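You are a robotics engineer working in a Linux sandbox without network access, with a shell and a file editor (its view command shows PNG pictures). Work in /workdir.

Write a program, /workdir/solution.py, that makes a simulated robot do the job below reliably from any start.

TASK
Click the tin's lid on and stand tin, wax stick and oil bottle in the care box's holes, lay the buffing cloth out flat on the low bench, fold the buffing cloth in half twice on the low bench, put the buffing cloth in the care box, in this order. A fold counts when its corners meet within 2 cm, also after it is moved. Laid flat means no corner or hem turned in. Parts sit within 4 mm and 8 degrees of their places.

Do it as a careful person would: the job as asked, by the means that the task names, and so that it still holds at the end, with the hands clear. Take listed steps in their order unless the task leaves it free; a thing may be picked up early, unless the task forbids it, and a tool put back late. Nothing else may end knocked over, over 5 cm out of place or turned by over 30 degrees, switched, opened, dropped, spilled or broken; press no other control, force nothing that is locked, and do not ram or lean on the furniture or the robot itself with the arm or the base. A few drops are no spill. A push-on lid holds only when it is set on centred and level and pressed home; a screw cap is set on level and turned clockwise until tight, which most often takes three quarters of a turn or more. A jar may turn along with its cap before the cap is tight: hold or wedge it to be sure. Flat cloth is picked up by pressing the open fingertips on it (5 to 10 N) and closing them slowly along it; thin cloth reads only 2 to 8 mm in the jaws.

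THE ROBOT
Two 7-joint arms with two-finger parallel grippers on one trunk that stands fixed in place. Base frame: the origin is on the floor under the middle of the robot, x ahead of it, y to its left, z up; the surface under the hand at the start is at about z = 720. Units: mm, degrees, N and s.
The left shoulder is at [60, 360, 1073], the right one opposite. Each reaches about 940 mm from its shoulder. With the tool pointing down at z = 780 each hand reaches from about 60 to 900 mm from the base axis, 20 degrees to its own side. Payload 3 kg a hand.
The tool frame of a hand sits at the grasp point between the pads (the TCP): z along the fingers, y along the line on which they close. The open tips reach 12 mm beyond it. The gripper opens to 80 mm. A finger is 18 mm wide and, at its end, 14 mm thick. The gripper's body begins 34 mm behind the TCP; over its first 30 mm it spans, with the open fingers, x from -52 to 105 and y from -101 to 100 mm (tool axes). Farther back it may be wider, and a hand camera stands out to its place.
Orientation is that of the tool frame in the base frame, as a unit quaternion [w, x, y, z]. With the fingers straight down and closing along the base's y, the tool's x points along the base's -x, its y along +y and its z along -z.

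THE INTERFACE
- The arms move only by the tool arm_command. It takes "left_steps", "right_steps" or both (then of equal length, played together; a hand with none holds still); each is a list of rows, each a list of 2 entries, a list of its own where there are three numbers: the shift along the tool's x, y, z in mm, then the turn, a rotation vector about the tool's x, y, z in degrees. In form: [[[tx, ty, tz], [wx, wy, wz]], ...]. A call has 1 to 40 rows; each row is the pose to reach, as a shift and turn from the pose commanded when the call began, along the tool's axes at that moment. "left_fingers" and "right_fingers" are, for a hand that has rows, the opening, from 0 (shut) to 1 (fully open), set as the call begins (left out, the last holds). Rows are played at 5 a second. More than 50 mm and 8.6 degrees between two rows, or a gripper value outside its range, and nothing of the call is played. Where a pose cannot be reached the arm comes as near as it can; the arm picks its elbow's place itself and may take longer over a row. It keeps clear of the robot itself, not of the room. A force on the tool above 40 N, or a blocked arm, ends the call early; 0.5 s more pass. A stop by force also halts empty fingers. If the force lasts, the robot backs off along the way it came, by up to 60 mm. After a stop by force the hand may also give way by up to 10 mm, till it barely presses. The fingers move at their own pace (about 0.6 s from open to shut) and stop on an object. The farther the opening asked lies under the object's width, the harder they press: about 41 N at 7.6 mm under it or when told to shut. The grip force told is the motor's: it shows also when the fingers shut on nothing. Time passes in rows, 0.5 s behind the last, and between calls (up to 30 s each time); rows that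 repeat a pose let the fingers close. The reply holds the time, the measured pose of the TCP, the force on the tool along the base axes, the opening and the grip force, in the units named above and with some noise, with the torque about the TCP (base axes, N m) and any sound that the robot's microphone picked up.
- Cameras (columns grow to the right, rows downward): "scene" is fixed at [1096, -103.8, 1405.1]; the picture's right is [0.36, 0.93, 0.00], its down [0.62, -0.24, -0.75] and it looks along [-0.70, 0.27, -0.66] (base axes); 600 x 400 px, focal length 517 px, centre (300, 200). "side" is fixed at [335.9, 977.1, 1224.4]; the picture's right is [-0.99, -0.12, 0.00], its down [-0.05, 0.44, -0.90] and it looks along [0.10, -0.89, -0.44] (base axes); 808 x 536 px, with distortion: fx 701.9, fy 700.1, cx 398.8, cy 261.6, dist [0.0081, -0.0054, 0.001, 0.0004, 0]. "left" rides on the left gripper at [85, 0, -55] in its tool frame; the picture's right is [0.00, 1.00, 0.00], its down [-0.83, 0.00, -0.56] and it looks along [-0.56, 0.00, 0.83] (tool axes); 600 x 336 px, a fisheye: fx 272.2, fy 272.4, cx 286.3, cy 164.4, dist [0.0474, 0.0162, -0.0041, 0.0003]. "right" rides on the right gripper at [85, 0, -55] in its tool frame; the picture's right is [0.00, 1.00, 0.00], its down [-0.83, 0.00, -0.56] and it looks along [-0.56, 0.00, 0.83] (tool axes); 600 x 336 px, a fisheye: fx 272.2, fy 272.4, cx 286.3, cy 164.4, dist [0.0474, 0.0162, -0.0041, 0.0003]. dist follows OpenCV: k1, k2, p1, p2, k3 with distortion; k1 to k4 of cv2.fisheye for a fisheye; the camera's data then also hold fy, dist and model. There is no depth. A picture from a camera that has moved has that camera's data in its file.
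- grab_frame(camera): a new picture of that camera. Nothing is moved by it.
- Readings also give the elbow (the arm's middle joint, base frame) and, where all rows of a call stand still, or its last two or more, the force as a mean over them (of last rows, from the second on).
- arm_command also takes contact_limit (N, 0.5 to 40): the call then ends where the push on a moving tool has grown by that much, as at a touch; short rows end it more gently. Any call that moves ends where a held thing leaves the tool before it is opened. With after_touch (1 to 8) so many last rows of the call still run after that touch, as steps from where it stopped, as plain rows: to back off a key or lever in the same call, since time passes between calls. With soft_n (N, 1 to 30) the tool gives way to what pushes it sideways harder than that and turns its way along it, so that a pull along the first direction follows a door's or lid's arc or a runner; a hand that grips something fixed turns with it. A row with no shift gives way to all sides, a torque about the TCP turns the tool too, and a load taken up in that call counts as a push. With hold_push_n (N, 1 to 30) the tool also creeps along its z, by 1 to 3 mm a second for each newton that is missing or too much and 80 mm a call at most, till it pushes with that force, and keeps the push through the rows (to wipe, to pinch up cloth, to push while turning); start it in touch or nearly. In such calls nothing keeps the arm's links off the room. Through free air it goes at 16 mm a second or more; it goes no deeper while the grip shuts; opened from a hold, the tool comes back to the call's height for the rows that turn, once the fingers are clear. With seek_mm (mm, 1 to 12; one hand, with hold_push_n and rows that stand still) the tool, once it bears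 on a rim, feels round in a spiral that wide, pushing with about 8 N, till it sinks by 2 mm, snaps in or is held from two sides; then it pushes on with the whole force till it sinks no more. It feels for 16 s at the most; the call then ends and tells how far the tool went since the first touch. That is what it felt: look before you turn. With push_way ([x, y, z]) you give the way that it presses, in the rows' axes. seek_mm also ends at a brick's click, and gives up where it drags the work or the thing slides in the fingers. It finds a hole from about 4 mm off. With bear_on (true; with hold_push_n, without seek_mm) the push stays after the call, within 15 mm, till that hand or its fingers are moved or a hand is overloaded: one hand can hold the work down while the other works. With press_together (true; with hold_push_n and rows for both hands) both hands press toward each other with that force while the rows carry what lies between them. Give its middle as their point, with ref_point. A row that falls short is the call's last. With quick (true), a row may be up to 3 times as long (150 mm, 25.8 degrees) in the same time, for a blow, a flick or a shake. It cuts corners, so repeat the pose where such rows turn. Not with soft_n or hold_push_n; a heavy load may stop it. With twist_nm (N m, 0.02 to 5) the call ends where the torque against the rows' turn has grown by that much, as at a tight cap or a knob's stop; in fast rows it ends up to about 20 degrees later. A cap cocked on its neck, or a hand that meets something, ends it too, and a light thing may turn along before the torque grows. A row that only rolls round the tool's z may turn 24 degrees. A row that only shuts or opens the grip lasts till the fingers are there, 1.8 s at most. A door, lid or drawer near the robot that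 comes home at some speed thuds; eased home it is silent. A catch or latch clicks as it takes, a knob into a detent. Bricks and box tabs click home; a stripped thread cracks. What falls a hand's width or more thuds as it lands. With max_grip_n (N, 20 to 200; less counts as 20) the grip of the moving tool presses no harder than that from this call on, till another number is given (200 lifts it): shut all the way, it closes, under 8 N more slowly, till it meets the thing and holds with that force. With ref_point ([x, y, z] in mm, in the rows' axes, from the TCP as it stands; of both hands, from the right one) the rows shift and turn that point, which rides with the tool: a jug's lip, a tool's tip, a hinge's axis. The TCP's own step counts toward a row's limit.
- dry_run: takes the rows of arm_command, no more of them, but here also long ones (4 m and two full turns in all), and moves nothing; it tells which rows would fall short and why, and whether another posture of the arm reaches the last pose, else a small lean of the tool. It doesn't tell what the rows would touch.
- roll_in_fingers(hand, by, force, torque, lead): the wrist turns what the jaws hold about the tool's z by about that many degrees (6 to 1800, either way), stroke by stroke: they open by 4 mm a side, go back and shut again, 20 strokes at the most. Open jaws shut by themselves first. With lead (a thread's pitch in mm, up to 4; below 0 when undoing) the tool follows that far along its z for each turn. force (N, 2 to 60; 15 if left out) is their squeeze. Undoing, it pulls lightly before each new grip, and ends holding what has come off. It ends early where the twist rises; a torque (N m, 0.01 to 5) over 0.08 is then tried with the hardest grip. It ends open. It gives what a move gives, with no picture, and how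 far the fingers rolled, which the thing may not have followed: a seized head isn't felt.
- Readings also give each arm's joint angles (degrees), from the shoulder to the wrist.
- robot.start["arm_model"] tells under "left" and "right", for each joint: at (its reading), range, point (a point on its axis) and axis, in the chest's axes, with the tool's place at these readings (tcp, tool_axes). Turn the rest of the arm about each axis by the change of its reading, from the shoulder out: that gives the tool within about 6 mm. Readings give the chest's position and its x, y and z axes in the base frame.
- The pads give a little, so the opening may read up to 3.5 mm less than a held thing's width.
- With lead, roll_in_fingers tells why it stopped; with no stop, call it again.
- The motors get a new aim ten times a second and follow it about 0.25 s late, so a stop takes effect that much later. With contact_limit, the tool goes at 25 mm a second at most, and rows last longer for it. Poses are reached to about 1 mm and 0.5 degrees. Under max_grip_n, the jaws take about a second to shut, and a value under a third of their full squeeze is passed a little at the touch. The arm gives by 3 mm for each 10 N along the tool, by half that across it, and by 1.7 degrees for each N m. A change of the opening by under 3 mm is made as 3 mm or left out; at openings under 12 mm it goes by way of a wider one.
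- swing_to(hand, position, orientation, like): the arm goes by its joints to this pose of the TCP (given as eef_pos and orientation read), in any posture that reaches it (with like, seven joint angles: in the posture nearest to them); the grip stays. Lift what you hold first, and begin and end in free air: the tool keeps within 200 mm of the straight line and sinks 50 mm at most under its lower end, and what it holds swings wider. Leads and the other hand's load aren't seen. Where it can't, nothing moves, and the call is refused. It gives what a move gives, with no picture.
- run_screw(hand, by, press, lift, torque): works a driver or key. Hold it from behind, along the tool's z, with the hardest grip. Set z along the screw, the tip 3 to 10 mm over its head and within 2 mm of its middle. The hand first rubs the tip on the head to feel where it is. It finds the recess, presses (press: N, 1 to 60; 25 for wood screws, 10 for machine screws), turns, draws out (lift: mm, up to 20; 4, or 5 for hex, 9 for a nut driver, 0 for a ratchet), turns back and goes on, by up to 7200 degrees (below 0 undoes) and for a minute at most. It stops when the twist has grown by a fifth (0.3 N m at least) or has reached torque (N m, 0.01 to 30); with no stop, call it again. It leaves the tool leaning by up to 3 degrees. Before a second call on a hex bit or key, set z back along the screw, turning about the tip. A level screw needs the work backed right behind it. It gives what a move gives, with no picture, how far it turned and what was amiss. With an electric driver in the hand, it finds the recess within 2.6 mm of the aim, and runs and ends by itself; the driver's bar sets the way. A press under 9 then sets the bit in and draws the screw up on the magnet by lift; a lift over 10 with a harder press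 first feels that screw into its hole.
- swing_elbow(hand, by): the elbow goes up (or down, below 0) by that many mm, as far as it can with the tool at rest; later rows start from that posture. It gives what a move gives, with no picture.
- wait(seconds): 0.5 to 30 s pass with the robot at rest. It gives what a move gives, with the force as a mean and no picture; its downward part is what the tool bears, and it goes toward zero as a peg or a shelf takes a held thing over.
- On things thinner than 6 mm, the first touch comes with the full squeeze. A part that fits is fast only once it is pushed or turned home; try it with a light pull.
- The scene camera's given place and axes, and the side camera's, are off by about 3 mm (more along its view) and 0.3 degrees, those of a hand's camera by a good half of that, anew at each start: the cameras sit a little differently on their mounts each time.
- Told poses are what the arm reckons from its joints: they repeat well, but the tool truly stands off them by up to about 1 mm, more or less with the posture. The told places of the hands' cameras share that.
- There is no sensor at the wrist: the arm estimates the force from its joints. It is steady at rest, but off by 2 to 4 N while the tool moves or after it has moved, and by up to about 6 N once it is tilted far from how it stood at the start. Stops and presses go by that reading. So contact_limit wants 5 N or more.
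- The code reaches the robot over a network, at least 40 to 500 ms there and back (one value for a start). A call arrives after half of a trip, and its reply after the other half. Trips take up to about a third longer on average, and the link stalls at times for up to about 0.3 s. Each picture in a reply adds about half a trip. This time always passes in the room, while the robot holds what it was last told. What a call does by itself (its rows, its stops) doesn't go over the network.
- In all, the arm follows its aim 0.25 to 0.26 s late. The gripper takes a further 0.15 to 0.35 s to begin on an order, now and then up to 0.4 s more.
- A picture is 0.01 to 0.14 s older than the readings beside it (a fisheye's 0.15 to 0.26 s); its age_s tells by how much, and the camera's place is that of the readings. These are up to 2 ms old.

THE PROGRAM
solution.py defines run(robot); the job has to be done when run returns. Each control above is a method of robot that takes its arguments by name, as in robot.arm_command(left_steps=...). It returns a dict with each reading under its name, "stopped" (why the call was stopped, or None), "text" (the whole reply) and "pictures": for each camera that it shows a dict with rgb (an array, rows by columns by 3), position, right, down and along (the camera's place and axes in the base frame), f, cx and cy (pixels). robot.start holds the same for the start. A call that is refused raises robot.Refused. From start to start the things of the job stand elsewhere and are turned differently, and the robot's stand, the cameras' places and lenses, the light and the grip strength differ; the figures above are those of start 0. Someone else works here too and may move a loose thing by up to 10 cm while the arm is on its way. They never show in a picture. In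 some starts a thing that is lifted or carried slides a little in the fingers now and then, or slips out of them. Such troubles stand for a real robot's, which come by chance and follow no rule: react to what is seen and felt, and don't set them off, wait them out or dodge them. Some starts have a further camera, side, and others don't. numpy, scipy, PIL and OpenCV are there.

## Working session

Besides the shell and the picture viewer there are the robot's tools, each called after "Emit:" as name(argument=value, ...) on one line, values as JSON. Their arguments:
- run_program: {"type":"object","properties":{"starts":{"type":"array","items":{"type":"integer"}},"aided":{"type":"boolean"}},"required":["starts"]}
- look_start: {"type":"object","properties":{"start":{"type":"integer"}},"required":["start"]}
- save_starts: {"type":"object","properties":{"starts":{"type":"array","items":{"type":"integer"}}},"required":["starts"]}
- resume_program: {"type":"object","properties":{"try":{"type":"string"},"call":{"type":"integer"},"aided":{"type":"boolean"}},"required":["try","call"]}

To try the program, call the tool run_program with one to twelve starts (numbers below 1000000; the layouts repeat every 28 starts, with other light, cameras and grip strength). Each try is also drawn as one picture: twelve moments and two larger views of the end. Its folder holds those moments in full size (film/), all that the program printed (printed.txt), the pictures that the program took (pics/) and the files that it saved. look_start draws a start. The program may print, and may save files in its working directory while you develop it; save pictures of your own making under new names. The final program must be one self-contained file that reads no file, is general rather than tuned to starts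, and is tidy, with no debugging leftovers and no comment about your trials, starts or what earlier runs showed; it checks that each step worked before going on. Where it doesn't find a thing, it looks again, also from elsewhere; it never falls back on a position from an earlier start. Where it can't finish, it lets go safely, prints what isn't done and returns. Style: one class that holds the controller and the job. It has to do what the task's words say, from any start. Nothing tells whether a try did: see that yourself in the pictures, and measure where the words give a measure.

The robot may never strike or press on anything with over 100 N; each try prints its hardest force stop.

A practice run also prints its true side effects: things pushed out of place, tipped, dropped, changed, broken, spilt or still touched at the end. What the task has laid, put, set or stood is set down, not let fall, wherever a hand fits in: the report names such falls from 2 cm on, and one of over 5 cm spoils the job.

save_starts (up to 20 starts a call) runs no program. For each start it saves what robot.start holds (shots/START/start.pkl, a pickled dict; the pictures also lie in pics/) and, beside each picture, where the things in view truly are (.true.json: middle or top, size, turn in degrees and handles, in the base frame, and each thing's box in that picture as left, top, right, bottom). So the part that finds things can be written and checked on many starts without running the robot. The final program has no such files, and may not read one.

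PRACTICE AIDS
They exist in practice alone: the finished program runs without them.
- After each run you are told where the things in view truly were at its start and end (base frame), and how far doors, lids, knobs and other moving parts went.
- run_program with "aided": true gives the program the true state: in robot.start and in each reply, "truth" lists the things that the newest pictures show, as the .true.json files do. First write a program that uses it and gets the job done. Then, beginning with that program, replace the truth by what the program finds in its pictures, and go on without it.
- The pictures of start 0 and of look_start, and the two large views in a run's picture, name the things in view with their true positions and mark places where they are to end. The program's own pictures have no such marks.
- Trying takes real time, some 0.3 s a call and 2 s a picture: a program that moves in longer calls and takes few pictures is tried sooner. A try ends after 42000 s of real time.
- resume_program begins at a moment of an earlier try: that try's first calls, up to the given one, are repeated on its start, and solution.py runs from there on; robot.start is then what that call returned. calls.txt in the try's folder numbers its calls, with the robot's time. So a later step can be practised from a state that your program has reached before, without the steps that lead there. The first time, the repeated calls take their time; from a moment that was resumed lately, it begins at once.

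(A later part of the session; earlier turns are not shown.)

```bash
cd /workdir; sed -n 1,330p src/h_cloth.py
```

```text
    # ---------------------------------------------------------------- handling the cloth

    def free_edge(self):
        """The y from which on the cloth lies well clear of the board."""
        return max(self.in_box(x, 270, 0)[1] for x in (-135, 135)) + 22

    def see_cloth(self):
        """The outline of the cloth, from high above it."""
        self.unwind('left')
        pictures, top = [], self.bench + (130, 350, 0)
        for x, y in ((70, 410), (0, 50), (230, 200), (150, 650)):
            pictures.append(self.overlook(self.bench + (x, y, 0), 470))
            try:
                middle = cloth_outline(pictures, top, (335, 600), 3).mean(0)
                break
            except RuntimeError:
                self.park('right')
        else:
            raise RuntimeError('the cloth was not found')
        if middle[1] < self.aim['right'][0][1] + 480:
            self.park('right')
        middle[2] = terrain(self.box, middle) + 2
        pictures.append(self.overlook(middle - (0, 85, 0), 470))
        return cloth_outline(pictures, np.array([top[0], middle[1]]), (335, 420), 1, middle[2])

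    def holds_cloth(self, hand):
        return 0.7 < self.opening(hand) < 20

    @staticmethod
    def reaching(hand, point, side):
        """A hand at a point with its camera to one side, leaning no more than its reach asks.
        Low down it leans only so that both fingertips stay level."""
        toward = azimuth(point[:2] - SHOULDER[hand]) + (180 if extension(hand, (point, tool(side))) < 400 else 0)
        level = toward + wrap(side - toward, 180)
        toward = level + wrap(toward - level) * np.clip((point[2] - 765) / 60, 0, 1)
        for lean in range(0, 25 if point[2] < 765 else 80, 2):
            pose = point, tool(side, lean, toward)
            if (228 if point[2] < RIM else 255) < extension(hand, pose) < 703:
                break
        return pose

    def line(self, right, span, along=90):
        """Both hands with the cloth between them, the left one so far from the right toward an azimuth."""
        return {'right': self.reaching('right', right, along + 180),
                'left': self.reaching('left', right + span * heading(along), along)}

    def lifted(self, hands, by):
        return {hand: raised(self.aim[hand], by) for hand in hands}

    def press_on(self, poses, width, push=8):
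        """Sets the fingertips on the cloth, and presses lightly."""
        self.move({hand: raised(pose, 42) for hand, pose in poses.items()},
                  {hand: raised(pose, 2) for hand, pose in poses.items()}, step=22, fingers=dict.fromkeys(poses, width))
        self.stay(poses, 6, hold_push_n=push)

    def pinch(self, poses, width):
        """Presses the open fingertips on the cloth, shuts them and lifts them a little."""
        self.press_on(poses, width)
        if self.stay(poses, 2, 0, hold_push_n=8):
            self.stay(poses, 2, 0, hold_push_n=8)
        lifted = self.lifted(poses, 18)
        if not self.attempt(self.move, lifted, step=9, fingers=dict.fromkeys(poses, 0)):
            self.move(lifted, step=9, rest=2, fingers=dict.fromkeys(poses, 0))
        log('    pinched', width, [self.opening(hand) for hand in poses])  #D

    def let_go(self, hands, width, press=False):
        """Opens the fingers and lifts them off. If they press meanwhile, they spread the pleat that they held."""
        if press:
            self.stay(hands, 4, hold_push_n=6)
        try:
            self.stay(hands, 2, width)
        except RuntimeError:
            self.move(self.lifted(hands, 8))
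            self.stay(hands, 2, width)
        self.move(self.lifted(hands, 70), step=20)

    def hem_pose(self, hand, hem, along, inset, z):
        """A hand's pose so far along a hem and inside it. The hem is given by the way into the cloth across it,
        the way along it, and one end or both: from that end, or from the middle."""
        inward, onward, ends = hem
        point = np.mean(ends, 0) + along * onward + inset * inward
        point[1] = max(point[1], self.free_edge() - 8)
        return self.reaching(hand, at(point, z), azimuth(-inward))

    def look_at_hems(self, hems):
        """Hovers over the hems, and corrects their ends."""
        self.move({hand: raised(self.hem_pose(hand, hem, 25 * (len(hem[2]) == 1), INSET + 6, BENCH), 108)
                   for hand, hem in hems.items()}, rest=2, fingers=dict.fromkeys(hems, 60))
        self.raise_elbows()
        for hand, (inward, onward, ends) in hems.items():
            picture = self.picture(hand)
            for k, end in enumerate(ends):
                seen = corner(cloth_outline([picture], end, 75, 1), azimuth((2 * k - 1) * onward - inward))
                off = np.linalg.norm(seen.point - end)
                if off > 45:
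                    raise RuntimeError('the cloth is no longer in its place')
                if seen.clean or off > 20:
                    ends[k] = seen.point

    def take_hems(self, hems, along=PLEAT / 2 + 8):
        """Pinches hems, closing along them."""
        for deeper in (0, 4, 8):
            self.look_at_hems(hems)
            self.pinch({hand: self.hem_pose(hand, hem, along, INSET + deeper, BENCH + 14)
                        for hand, hem in hems.items()}, PLEAT)
            hems = {hand: hem for hand, hem in hems.items() if not self.holds_cloth(hand)}
            if not hems:
                return
            self.let_go(hems, PLEAT)
        raise RuntimeError('the cloth cannot be pinched')

    @staticmethod
    def side_hems(corners):
        across = unit(corners[1] - corners[0] + (corners[2] - corners[3] if len(corners) > 2 else 0))
        onward = np.cross(across, UP)
        return {'right': (across, onward, list(corners[::3])), 'left': (-across, onward, list(corners[1:3]))}

    def take_sides(self, corners, *how):
        """Both hands pinch the cloth's sides: next to the near corners, or in the middle if all four are given.
        Tells how far apart they hold it, and toward which azimuth."""
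        self.take_hems(self.side_hems(corners), *how)
        tips = {hand: position + 6 * axes[:, 2] for hand, (position, axes) in self.aim.items()}
        return np.linalg.norm(tips['left'] - tips['right']), azimuth(tips['left'] - tips['right'])

    def lay(self, end, way, path, span, along=90, first=()):
        """Lets the hanging cloth down so that it trails flat behind the hands, which go toward an azimuth
        till the right one is at the given end."""
        legs = []
        for above, before in path:
            point = end + above * UP - before * heading(way)
            inward = heading(way) * np.sign((SHOULDER['right'] - point[:2]) @ heading(way)[:2])
            reach = np.interp(point[2], (760, 850, 950), (835, 885, 912))
            back = next((d for d in range(0, 400, 3)
                         if np.linalg.norm((point + d * inward)[:2] - SHOULDER['right']) < reach), 0)
            legs.append(self.line(point + back * inward, span, along))
        self.raise_elbows(['left'])
        self.move(*first, legs[0], step=35, rest=2)
        if not all(self.holds_cloth(hand) for hand in SHOULDER):
            raise RuntimeError('the cloth has slipped out')
        self.raise_elbows()
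        self.move(*legs[1:], step=25)

    def farthest(self, reach):
        """The right hand's greatest x along the free edge."""
        return SHOULDER['right'][0] + np.sqrt(max(reach ** 2 - (self.free_edge() + INSET - SHOULDER['right'][1]) ** 2, 0))

    def withdraw_right(self):
        position, axes = self.aim['right']
        apart = self.reaching('right', at(position - (0, 40, 0), max(position[2], 900)), azimuth(axes[:, 0]))
        away = at((440, min(self.bench[1] - 190, position[1])), 1040)
        left, turned = self.aim['left']
        aside = max(300 - np.linalg.norm((left - position)[:2]), 0) * unit(at(left - position, 0))
        lifted = {'right': self.reaching('right', at(position, max(position[2], 890)), azimuth(axes[:, 0])),
                  'left': self.reaching('left', at(left + aside, max(left[2], 890)), azimuth(turned[:, 0]))}
        self.move(lifted, {'right': apart}, {'right': (away, tool(260))})
        self.unwind('right')

    def trail_cloth(self, hand):
        """Lays the cloth down trailing from one hand, so that its lowest corner comes to lie far out."""
        other = 'left' if hand == 'right' else 'right'
        position = self.aim[hand][0]
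        self.move({hand: self.reaching(hand, at(position, max(position[2], 980)), azimuth(self.aim[hand][1][:, 0])),
                   other: self.aim[other]}, fingers={other: 80})
        self.raise_elbows()
        if hand == 'right':
            self.move({'left': (at(SHOULDER['left'] + (400, 330), 1150), tool(120))})
        else:
            self.withdraw_right()
        y = self.free_edge() + (40 if hand == 'right' else 170)
        near, far = max(self.near_end(400)[0], 400), self.farthest(880) - 30
        self.move(*({hand: self.reaching(hand, at((x, y), z), 270 if hand == 'right' else 90)}
                    for x, z in ((far - 60, 1170), (far, 1080), (near + 60, 920), (near, BENCH + 40))), step=35)
        self.let_go([hand], 60)

    def drop_cloth(self):
        """After a step with the cloth has failed: lays down what is held of it, and frees the hands.
        Tells whether it was laid down trailing."""
        trailed = False
        try:
            self.stay(SHOULDER, 2)
            hand = next((hand for hand in ('right', 'left') if self.holds_cloth(hand)), None)
            if hand and max(position[2] for position, _ in self.aim.values()) > RIM + 20:
                self.trail_cloth(hand)
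                trailed = True
            elif min(position[2] for position, _ in self.aim.values()) < RIM + 20:
                self.let_go(list(SHOULDER), 24)
            self.withdraw_right()
        except RuntimeError as error:
            log('ERROR (drop)', error)  #D
            self.free_hands()
        return trailed

    def free_hands(self):
        """Lowers what is held, lets go and parks both arms, whatever has gone wrong."""
        for hand in SHOULDER:
            if self.holds_cloth(hand) and self.aim[hand][0][2] > RIM + 20:
                self.attempt(self.move, {hand: (at(self.aim[hand][0], RIM), self.aim[hand][1])}, contact_limit=8)
            self.attempt(self.stay, [hand], 2, 60)
        for hand in ('right', 'left') * 2:
            self.attempt(self.park, hand)

    # ---------------------------------------------------------------- laying the cloth flat

    def hang_up(self, outline, handle):
        """The left hand takes the cloth by its edge, as near to a point as it can, and holds it up."""
        poses = []
        if outline[:, 1].min() < self.bench[1] + 200:
            self.park('right')
        for end in sorted(outline[::12], key=lambda point: np.linalg.norm((point - handle)[:2])):
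            near = outline[np.linalg.norm(outline - end, axis=1) < 25]
            inward = np.cross(at(np.linalg.svd(near[:, :2] - near[:, :2].mean(0))[2][0], 0), UP)
            if cv2.pointPolygonTest(outline[:, :2].astype(np.float32), (end + 10 * inward)[:2].tolist(), False) < 0:
                inward = -inward
            point = at(end + 18 * inward, terrain(self.box, end + 18 * inward) + 15)
            x, y, _ = point - self.bench
            if x > -160 and y < 690 and 290 < np.linalg.norm(point[:2] - SHOULDER['left']) < 800:
                poses.append(self.reaching('left', point, 120 + wrap(azimuth(inward) - 120, 180)))
        pose = next(filter(None, (self.choose('left', None, poses[k:k + 4], 50, poses[k][0][2] - 15)
                                  for k in range(0, len(poses), 4))), None)
        if pose is None:
            raise RuntimeError('the left hand cannot get at the cloth')
        log('    handle', handle[:2].round(), 'taken', pose[0][:2].round())  #D
        self.move({'left': self.reaching('left', at(pose[0], 900), azimuth(pose[1][:, 0]))})
        self.pinch({'left': pose}, PLEAT)
        if not self.holds_cloth('left'):
            raise RuntimeError('the cloth was missed')
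        top = at((480, 350), 1400)
        self.move({'left': self.reaching('left', pose[0] + 165 * UP, azimuth(pose[1][:, 0]))},
                  {'left': (top, tool(90)), 'right': self.facing(at(top, 1080), 370)}, rest=2, fingers={'right': 80})
        self.raise_elbows(['left'])

    @staticmethod
    def facing(point, distance):
        """The pose from which the right camera looks level at a point, toward the left."""
        axes = tool(275, 56, 95)
        return point - axes @ (distance * CAMERA_ALONG + CAMERA_AT), axes

    def catch_lowest_corner(self):
        """The right hand takes the lowest tip of the hanging cloth, which is a corner; tells how low it hung."""
        top, picture = self.aim['left'][0], self.picture('right')
        sight = lowest_sight(picture)
        tip = picture['position'] + sight * np.linalg.norm((top - picture['position'])[:2]) / np.linalg.norm(sight[:2])
        lift = np.clip(985 - tip[2], -120, 60)
        tip = tip + lift * UP
        self.move({'left': raised(self.aim['left'], lift), 'right': self.facing(tip, 250)}, rest=2)
        for _ in range(3):
            pictures = [self.look('right', self.facing(tip + (x, 0, 0), 250)) for x in (0, -90, 90)]
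            origins, sights = np.array([p['position'] for p in pictures]), np.array([lowest_sight(p) for p in pictures])
            tip, miss = meeting(origins, sights)
            tip[2] = (origins + sights * np.einsum('ij,ij->i', tip - origins, sights)[:, None])[:, 2].min()
            log('    tip', tip.round(), 'miss %.1f' % miss, dev_tip(tip))  #D
            if np.linalg.norm((tip - top)[:2]) > 160 or tip[2] < 900:
                break
            grip, axes = tip + 13 * UP + 3 * heading(90), tool(270, 90, 90)
            self.move({'right': (grip - 110 * heading(90), axes)}, {'right': (grip, axes)}, step=30)
            self.stay(['right'], 3, 0)
            if self.holds_cloth('right'):
                return np.linalg.norm(self.aim['left'][0] - grip)
            self.move({'right': (grip - 130 * heading(90), axes)}, fingers={'right': 80})
        raise RuntimeError('the lowest corner of the cloth was not caught')

    def near_end(self, hang):
        """Where the right hand ends when it lays cloth toward the robot: as far out as its reach allows."""
        x = np.clip(self.farthest(912) - hang - 45, self.bench[0] - 135, 480)
        return np.array([x, self.free_edge() + INSET, BENCH + 17])

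    def take_next_corner(self, length):
        """Lays the cloth down between both hands, so that a second corner points outward, and takes that."""
        span = length - 15
        along = 90 - np.degrees(np.arccos(min(375 / span, 1)))
        self.lay(self.near_end(330) + 25 * UP, 180, taut(300, 370), span, along)
        self.let_go(['left'], 80)
        held = at(self.aim['right'][0], BENCH + 2)
        middle = held + 200 * heading(along) + 200 * heading(along - 90)
        outline = cloth_outline([self.look('left', self.viewpoint(middle, 420, 90, 20))], middle, 300, 2)
        apex = corner(outline, along - 110)
        log('    apex', apex.point.round(), 'from held %.0f' % np.linalg.norm(held - apex.point), 'length %.0f' % length)  #D
        if not (190 if apex.clean else 220) < np.linalg.norm(held - apex.point) < 390:
            raise RuntimeError('no neighbouring corner came out')
        hem = unit(held - apex.point)
        self.take_hems({'left': (hem, np.cross(hem, UP), [apex.point])})

    def lay_outward(self):
        """Stretches the held hem and lets the cloth down away from the robot, so that its free corners lie near.
        The far part is left folded back widely, because a wide flap falls open again and a narrow one does not."""
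        y = self.free_edge() + INSET + 6
        span = np.clip(np.linalg.norm(self.aim['left'][0] - self.aim['right'][0]) - 15, 240, 285)
        self.move(self.lifted(SHOULDER, 50), self.line(at((460, y), 850), span), step=35)
        self.raise_elbows(['left'])
        self.move(self.line(at((460, y), BENCH + 362), span), step=35, rest=1)
        self.move({'left': (self.aim['left'][0] + (0, 340 - span, 0), self.aim['left'][1])}, step=5, contact_limit=5)
        span = self.aim['left'][0][1] - self.aim['right'][0][1] - 10
        log('    span %.0f' % span)  #D
        self.lay(np.array([np.clip(self.farthest(835), self.bench[0] + 110, 695), y, BENCH + 37]), 0, SWEEP, span)
        self.let_go(list(SHOULDER), 60)

    def lay_inward(self):
        """Lets the cloth down toward the robot, so that it lies flat but for a ridge behind the held hem.
        The hands go back a little at last, because that hem stands on its edge and would roll under."""
        hang, span = CLOTH - PLEAT - 8, CLOTH - 2 * INSET + 2
        self.lay(self.near_end(hang), 180, taut(hang, hang + 45), span, first=[self.lifted(SHOULDER, 90)])
        back = {hand: (position + (24, 0, -3), axes) for hand, (position, axes) in self.aim.items()}
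        self.move(self.lifted(SHOULDER, -3), back, step=8)
        self.let_go(list(SHOULDER), PLEAT, press=True)

    def smooth(self, corners):
        """Presses on the near corners and draws them out, which pulls the ridges out of the cloth."""
        hems = self.side_hems(corners[:2])
        self.look_at_hems(hems)
        poses = {hand: self.hem_pose(hand, hem, 14, 13, BENCH + 14) for hand, hem in hems.items()}
        point = poses['left'][0]
        if np.linalg.norm(point[:2] - SHOULDER['left']) < 490:
            poses['left'] = point + UP, tool(90, 10, azimuth(SHOULDER['left'] - point[:2]))
        self.stay(SHOULDER, 2, 0)
        self.press_on(poses, 0)
        room = min(self.aim[hand][0][0] for hand in SHOULDER) - self.bench[0] + 180
        pull = np.clip(CLOTH + 8 - sides(corners)[1::2].min(), 0, max(room, 10))
        out = (CLOTH - np.linalg.norm(hems['left'][2][0] - hems['right'][2][0])) / 2 + 4
        log('    smooth pull %.0f out %.0f' % (pull, out))  #D
        self.move({hand: (self.aim[hand][0] - pull * onward - out * inward, self.aim[hand][1])
                   for hand, (inward, onward, _) in hems.items()}, step=6, rest=1, hold_push_n=6)
        self.move(self.lifted(SHOULDER, 15), step=15)
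        self.let_go(list(SHOULDER), 30)

    def uncurl(self, tip):
        """Takes a corner that curls up by its faces, bends it back and lets it fall flat. Tells whether it was caught,
        which it is not if it curls under."""
        crease = at(tip.point - (max(tip.short, 10) + 3) * tip.out, BENCH)
        width = np.clip(2 * tip.short + 24, 44, 80)
```

```bash
cd /workdir; sed -n 330,660p src/h_cloth.py
```

```text
        width = np.clip(2 * tip.short + 24, 44, 80)

        def pose(inside, high, pitch=0):
            return self.leading(crease - inside * tip.out + high * UP, tip.out, pitch, wrist_middle('left', crease))
        if any(terrain(self.box, crease + (width / 2 + 20) * heading(side)) > BENCH for side in azimuth(tip.out) + np.array([-20, 20, 160, 200])):
            return False
        self.move(pose(0, 50), pose(0, 4), step=20, rest=1, fingers={'left': width})
        self.stay(['left'], 3, 0)
        caught = self.holds_cloth('left')
        log('    uncurl', self.opening('left'))  #D
        if caught:
            self.move(pose(20, 50), pose(110, 60, 30), pose(110, 60, 30), pose(35, 60), pose(14, 40), step=18, rest=1)
        self.let_go(['left'], 70 if caught else 30)
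        return caught

    def tidy_corner(self, point, toward, feel=False):
        """Looks at a corner from close above, and uncurls it if it ends short; if asked, also feels whether a sharp one
        stands up, which would tuck it under in the first fold. Gives it, if its hems are straight."""
        before = 32
        for again in (True, True, False):
            picture = self.overlook(point - 10 * heading(toward), 260, 45 if point[0] > 600 else 135 if point[0] < 400 and point[1] > 200 else 90)
            tip = hems_meeting(cloth_outline([picture], point, 150, 1), toward)
            log('    tidy', point[:2].round(), tip and 'short %.1f' % tip.short, tip and dev_corner(tip))  #D
            if not (again and tip and (tip.short < before - 2 if tip.short > SHARP else feel) and self.uncurl(tip)):
                return tip
            before = tip.short

    def begin_anew(self, outline, done, trailed):
        """Hangs the cloth up, finds two neighbouring corners and lays it out by them."""
        corners, stray = quad(outline)
        right, left = corner(outline, 225), corner(outline, 135)
        if area(outline) < 0.35 * CLOTH ** 2 and sides(corners).min() > 140 and stray < 22:
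            handle = corners[2] + 110 * unit(corners[3] - corners[2])
        elif trailed:
            handle = corner(outline, 0).point - (100, 0, 0)
        elif done:
            near = 140 * unit(left.point - right.point)
            handle = left.point - near if left.clean else right.point + near
        else:
            handle = outline.mean(0)
        self.hang_up(outline, handle)
        self.take_next_corner(self.catch_lowest_corner())
        self.lay_outward()

    def lay_again(self, outline, done):
        """Takes the cloth by its near corners, if they show, and lays it inward if they are the cloth's own, else outward.
        Either turns up corners that were curled under. Gives the way, or None."""
        ends = [corner(outline, 225), corner(outline, 135)]
        near = ends[1].point - ends[0].point
        outs = next((k for k, step in enumerate(done[::-1]) if step != 'out'), len(done))
        if not (area(outline) > CLOTH ** 2 / 2 and abs(azimuth(near) - 90) < 25 and 235 < np.linalg.norm(near) < 375):
            return None
        short = [0, 0]
        for k, end in enumerate(ends):
            if not end.clean:
                tip = np.linalg.norm(near) > 300 and self.tidy_corner(end.point, azimuth(near) + 135 - 90 * k)
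                short[k] = tip.short if tip else np.inf
                ends[k] = tip if short[k] < 20 else end
        points = [end.point for end in ends]
        if outs and max(short) < (8 if outs == 1 else 20) and 334 < np.linalg.norm(points[1] - points[0]) < 366:
            self.take_sides(points)
            self.lay_inward()
            return 'in'
        if outs < 3 and done.count('in') < 6:
            self.take_sides(points, 44 if 8 < max(short) < 20 else 28)
            self.lay_outward()
            return 'out'
        return None

    def flatten(self, trailed):
        """Lays the cloth flat, and gives its corners. Each round improves on the last, or begins anew."""
        done, failures = [], 0
        while self.reading['clock'] < PATIENCE:
            outline = self.see_cloth()
            corners, stray = quad(outline)
            shortest, last = sides(corners).min(), ''.join(done[-1:])
            log('  sheet area %.2f' % (area(outline) / CLOTH ** 2), sides(corners).round(), 'stray %.0f' % stray, done[-1:], dev_cloth())  #D
            if last == 'sharp' and shortest > 338 and stray < 9:
                return corners
            DEV.enough()  #D
            try:
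                if failures > 1:
                    step = None
                elif last in ('', 'in') and 272 < shortest < 344 and stray < 30:
                    self.smooth(corners)
                    step = 'smooth'
                elif last in ('', 'in', 'smooth') and shortest > 315 and stray < 30:
                    tips = [self.tidy_corner(point, azimuth(point - corners.mean(0)), k > 1) for k, point in enumerate(corners)]
                    step = 'sharp' if all(tip and tip.short < SHARP + 1 + done.count('in') for tip in tips) else 'blunt'
                else:
                    step = self.lay_again(outline, done)
                if step is None:
                    before, done = done, []
                    self.begin_anew(outline, before, trailed)
                done.append(step or 'out')
                if step not in ('sharp', 'blunt'):
                    self.withdraw_right()
            except RuntimeError as error:
                log('ERROR', error)  #D
                trailed = self.drop_cloth()
                done, failures = ([], 0) if trailed else (done + done[-1:], failures + 1)
            else:
                trailed, failures = False, 0
        raise RuntimeError('the cloth does not come to lie flat')

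    # ---------------------------------------------------------------- folding the cloth

    def tip_over(self, hands, way, far):
        """Opens the fingers on the standing crease, and sweeps it over toward an azimuth."""
        self.stay(hands, 2, 24)
        self.move(*({hand: (self.aim[hand][0] + onward * heading(way) + high * UP, self.aim[hand][1]) for hand in hands}
                    for onward, high in ((10, 10), (far, 12))), step=8)
        self.move(self.lifted(hands, 60), step=20)

    def see_folded(self, middle, length, allowed=25):
        """The corners of the folded cloth, which has to be of the given length and half its own width."""
        picture = self.overlook(middle - (0, 30, 0), 240 + length / 2)
        corners, stray = quad(cloth_outline([picture], middle, 320, 1, middle[2]))
        log('  == folded', length, sides(corners).round(), 'stray %.0f' % stray, dev_cloth() if length > 200 else dev_rel())  #D
        if abs(sides(corners) - (CLOTH / 2, length) * 2).max() > 28 or stray > allowed:
            raise RuntimeError('the cloth is not folded evenly')
        return corners

    def see_stack(self, corners, side=90):
        """The corners of the plies, the uppermost first, at the far left corner of the cloth folded in four."""
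        stack = ply_corners(self.overlook(corners[2], 200, side), corners[2], azimuth(corners[2] - corners[0]))
        log('  == stack %.1f' % spread(stack), (stack - stack[0])[:, :2].round().tolist(), stack[0, :2].round(), dev_rel(), dev_abs())  #D
        return stack

    def fold_once(self, corners):
        """Lifts the flat cloth by its middle line, and lays it down doubled, lengthwise away from the robot."""
        span, along = CLOTH - 2 * INSET + 2, self.take_sides(corners, 0)[1]
        middle = (self.aim['left'][0] + self.aim['right'][0]) / 2
        first = [self.line(at(middle - span / 2 * heading(a), z), span, a)
                 for a, z in ((along, 830), (along, 935), (60, 935), (30, 935))]
        end = np.array([410, self.free_edge() + 26, BENCH + 21])
        room = SHOULDER['right'][1] + np.sqrt(900 ** 2 - (end[0] - SHOULDER['right'][0]) ** 2) - end[1]
        self.lay(end, 270, [(above, before * np.clip(room / 300, 0.6, 1)) for above, before in DOUBLED], span, 0, first)
        self.tip_over(SHOULDER, 270, 32)
        self.withdraw_right()
        return self.see_folded(at(end + (span / 2, 68, 0), BENCH + 3), CLOTH)

    @staticmethod
    def leading(tips, way, pitch, side=135):
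        """The left hand with its fingertips at a point, closing along a way and leaning toward it;
        its camera points as nearly as that allows toward a side."""
        axes = tool(side + wrap(azimuth(way) + 90 - side, 180), pitch, azimuth(-way))
        return {'left': (tips - 12 * axes[:, 2], axes)}

    @staticmethod
    def abreast(middle, span, way, roll, apart=0):
        """Both hands with their fingertips at the ends of a span across a way, closing along it and leaning toward it
        by the roll. Their wrists lean apart: the right one by 10 degrees or as its reach asks, and both by so much more."""
        across = np.cross(UP, way)

        def pose(side, splay):
            axes = turn(-across, roll) @ tool(azimuth(side), -splay)
            return middle + span / 2 * side - 12 * axes[:, 2], axes
        poses = [pose(-across, splay) for splay in range(10 + apart, 22)]
        return {'left': pose(across, apart), 'right': next((p for p in poses if extension('right', p) < 704), poses[-1])}

    def ply_stays(self, edge, inward):
        """Whether cloth still lies where a lifted edge lay."""
        picture = self.picture('left')
        behind = np.array([edge + 8 * inward + aside * np.cross(inward, UP) for aside in range(0, 40, 2)])
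        seen = sample(evidence(picture, 'cloth'), project(picture, behind[None])).mean()
        log('  == left behind %.2f' % seen, dev_rel())  #D
        return seen >= 0

    def see_edge(self, hand, end, along, inward):
        """Where a hand goes on an edge of the folded cloth, near an end of which a guess is given."""
        far = MARGIN[hand]
        outline = cloth_outline([self.picture(hand)], end + far / 1.5 * along, 60 + far / 1.5, 1, end[2])
        end, expected = corner(outline, azimuth(-inward - along)).point, end
        onward, inside = ((outline - end) @ np.array([along, inward]).T).T
        edge = inside[(abs(onward - far) < 12) & (inside < 25)]
        if np.linalg.norm(end - expected) > 45 or len(edge) == 0:
            raise RuntimeError('the cloth is no longer in its place')
        log('    end', end.round(), 'edge', (end + far * along + edge.min() * inward).round(), dev_abs())  #D
        return end + far * along + edge.min() * inward

    def see_end(self, ends, inward):
        """Where both hands go on an edge of the folded cloth, whose right and left ends are given roughly:
        the middle between them, their span, and the way across the edge away from the robot."""
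        across = unit(ends[1] - ends[0])
        left = self.see_edge('left', ends[1], -across, inward)
        try:
            right = self.see_edge('right', ends[0], across, inward)
        except RuntimeError:
            log('    right end unseen')  #D
            right = left - (CLOTH / 2 - sum(MARGIN.values())) * across
        return (left + right) / 2, np.linalg.norm(left - right), np.cross(unit(left - right), UP)

    def hover_at(self, ends):
        """Brings both hands over the near edge of the folded cloth, and looks where they go on it."""
        middle, way = ends.mean(0), np.cross(unit(ends[1] - ends[0]), UP)
        if np.linalg.norm(self.aim['right'][0] - middle) > 200:
            self.swing('left', raised(self.abreast(middle + 190 * way, SPAN + 200, way, 0)['left'], 170))
            self.swing('right', raised(self.abreast(middle + 50 * way, SPAN + 100, way, 0)['right'], 160))
        hover = {hand: self.abreast(middle + 32 * way + 90 * UP, SPAN, way, roll)[hand]
                 for hand, roll in (('left', -10), ('right', 0))}
        self.move(hover, rest=2, fingers=dict.fromkeys(SHOULDER, 70))
        return self.see_end(ends, way)

    def take_end(self, ends):
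        """Both hands take the halved cloth by its near end. One finger of each stands on the cloth, and the other
        sweeps both plies up from beside it. If a ply stays behind, the other is laid back and they try again."""
        for _ in range(3):
            edge, span, way = self.hover_at(ends)
            point = edge + 12 * way + UP
            self.pinch(self.abreast(point, span, way, 5), 32)
            log('  == grip', [self.opening(hand) for hand in SHOULDER], dev_rel())  #D
            if all(self.holds_cloth(hand) for hand in SHOULDER):
                lifted = self.abreast(point + 15 * way + 30 * UP, span, way, 0)
                self.move(lifted, self.abreast(point + 50 * way + 55 * UP, span, way, 0), step=20, rest=2)
                if not self.ply_stays(edge + span / 2 * np.cross(UP, way), way):
                    return point, span, way
                self.move(lifted, step=15)
            self.move(self.abreast(point + 4 * UP, span, way, 0), step=15)
            self.let_go(list(SHOULDER), 64)
        raise RuntimeError('the cloth cannot be taken by both its plies')

    def fold_again(self, corners):
        """Lifts the near end of the halved cloth, which draws the far end within reach, and lays it on that."""
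        start, span, way = self.take_end(corners[:2])
        across, limit = np.cross(UP, way), self.farthest(825)
        goal = min(limit, (limit + 560) / 2, 620)
        top = start + (goal - 195 - start[0]) * way + 205 * UP
        for _ in range(3):
            self.move(self.abreast(top, span, way, -10), step=20, rest=2)
            expected = at(top + 195 * way + CLOTH / 4 * across, BENCH + 3)
            far = corner(cloth_outline([self.picture('left')], expected, 130, 1, BENCH + 3), azimuth(way + across)).point
            log('  == drawn', top.round(), far.round(), dev_abs())  #D
            if far[0] < goal + 12:
                break
            top = top + 0.7 * (far[0] - goal) * UP
        end = at(far - (span / 2 + MARGIN['left']) * across, BENCH)
        self.move(*(self.abreast(end + above * UP - before * way, span, way, roll) for above, before, roll in OVER),
                  step=20, rest=2)
        end, width, way = self.see_end([far - CLOTH / 2 * across, far], -way)
        lower = end + (width / 2 + MARGIN['left']) * np.cross(UP, way)
        self.move(self.abreast(at(end - 13 * way + 3 * across, BENCH + 23), span, way, -7), step=15, rest=1)
        if not all(self.holds_cloth(hand) for hand in SHOULDER):
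            raise RuntimeError('the cloth has slipped out')
        self.picture('left'); log('  == over', dev_rel(), lower.round())  #D
        self.let_go(list(SHOULDER), 36)
        self.withdraw_right()
        corners = self.see_folded(at(end - 85 * way, BENCH + 6), CLOTH / 2)
        if all(spread(np.vstack([self.see_stack(corners, side), lower])) > 17.5 for side in (90, 130)):
            raise RuntimeError('the corners of the cloth do not meet')
        return corners

    # ---------------------------------------------------------------- putting the cloth in

    def lift_packet(self, ends):
        """Both hands take the folded cloth by the ends of its spine, and lift it; gives their span. They advance while
        they shut, because a finger that drew back on the cloth would roll its upper half off the lower."""
        edge, span, way = self.hover_at(ends)
        middle = edge + 19 * way + 2 * UP
        self.press_on(self.abreast(middle, span, way, 3.5), 48, 9)
        self.stay(SHOULDER, 4, hold_push_n=9)
        self.play({hand: [(position + onward * way, axes) for onward in (0, 7, 14, 20)]
                   for hand, (position, axes) in self.aim.items()}, dict.fromkeys(SHOULDER, 0), hold_push_n=9)
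        self.move(self.lifted(SHOULDER, 9), rest=2, fingers=dict.fromkeys(SHOULDER, 0))
        self.picture('left'); log('  == spine', [self.opening(hand) for hand in SHOULDER], dev_rel(), dev_abs())  #D
        if self.opening('left') < FOUR_PLIES or not self.holds_cloth('right'):
            raise RuntimeError('the cloth was not taken by all its plies')
        cramped = max(430 - middle[0], 0)
        self.move(*(self.abreast(middle + (onward + cramped * min(high / 150, 1)) * way + high * UP, span, way, roll, apart)
                    for onward, high, roll, apart in LIFT), step=25)
        return span

    def put_in_box(self, corners):
        """Carries the folded cloth by its spine, and draws it in over the far wall of the box, which keeps its plies flat."""
        span, way = self.lift_packet(corners[:2]), self.box.axes[:, 0]
        legs = [self.abreast(self.in_box(x, -42, z), span, way, roll, 5) for x, z, roll in DRAW]
        self.move(legs[0], step=35, rest=2)
        self.raise_elbows()
        self.picture('left'); log('  == hanging', [self.opening(hand) for hand in SHOULDER], dev_rel())  #D
        if not all(self.holds_cloth(hand) for hand in SHOULDER):
            raise RuntimeError('the cloth has slipped out')
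        self.move(*legs[1:], step=20, rest=1)
        self.picture('left'); log('  == down', dev_rel())  #D
        self.tip_over(SHOULDER, azimuth(-way), 18)
        self.move(self.lifted(SHOULDER, 110))
        self.park('right')

    def shift_cloth(self, x, y, by):
        """Sets the shut left fingers lightly on the cloth in the box, and draws it so far toward the far wall."""
        pose = self.in_box(x, y, FLOOR + 19), tool(135)
        self.move({'left': raised(pose, 100)}, fingers={'left': 0})
        self.press_on({'left': pose}, 0, 5)
        self.move({'left': (self.aim['left'][0] + by * self.box.axes[:, 0], pose[1])}, step=5, rest=1, hold_push_n=5)
        self.move(self.lifted(['left'], 15), step=15)
        self.move({'left': (at(self.aim['left'][0], pose[0][2] + 100), pose[1])})

    def square_up(self):
        """Sees that the corners of the cloth in the box meet. Its upper half tends to come short, and is then drawn
        to the far wall, at which the lower half stops."""
        corners = self.see_folded(self.in_box(0, -39, FLOOR + 6), CLOTH / 2, 15.5)
        stack = self.see_stack(corners)
        aside = np.ptp(stack @ self.box.axes[:, 1])
        for _ in range(4):
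            gap = WALL - (stack[0] - self.box.middle) @ self.box.axes[:, 0]
            if spread(stack) < 12 or gap < 9 or aside > 15.5:
                break
            self.shift_cloth(WALL - gap - 28, -4, (gap - 2) / 2)
            stack = self.see_stack(corners)
        if aside > 15.5 or spread(stack) > 16:
            raise RuntimeError('the corners of the cloth do not meet')

    def pack_cloth(self):
        """Lays the cloth flat, folds it twice and puts it in; begins anew if one of these did not come out right."""
        trailed = False
        DEV.cloth = 1  #D
        while True:
            try:
                corners = self.flatten(trailed)
                log('  == flat')  #D
                corners = self.fold_again(self.fold_once(corners))
                self.find_box()
                self.put_in_box(corners)
                return self.square_up()
            except RuntimeError as error:
                log('ERROR', error)  #D
                DEV.enough()  #D
                trailed = self.drop_cloth()
                if self.reading['clock'] > PATIENCE:
                    raise
```

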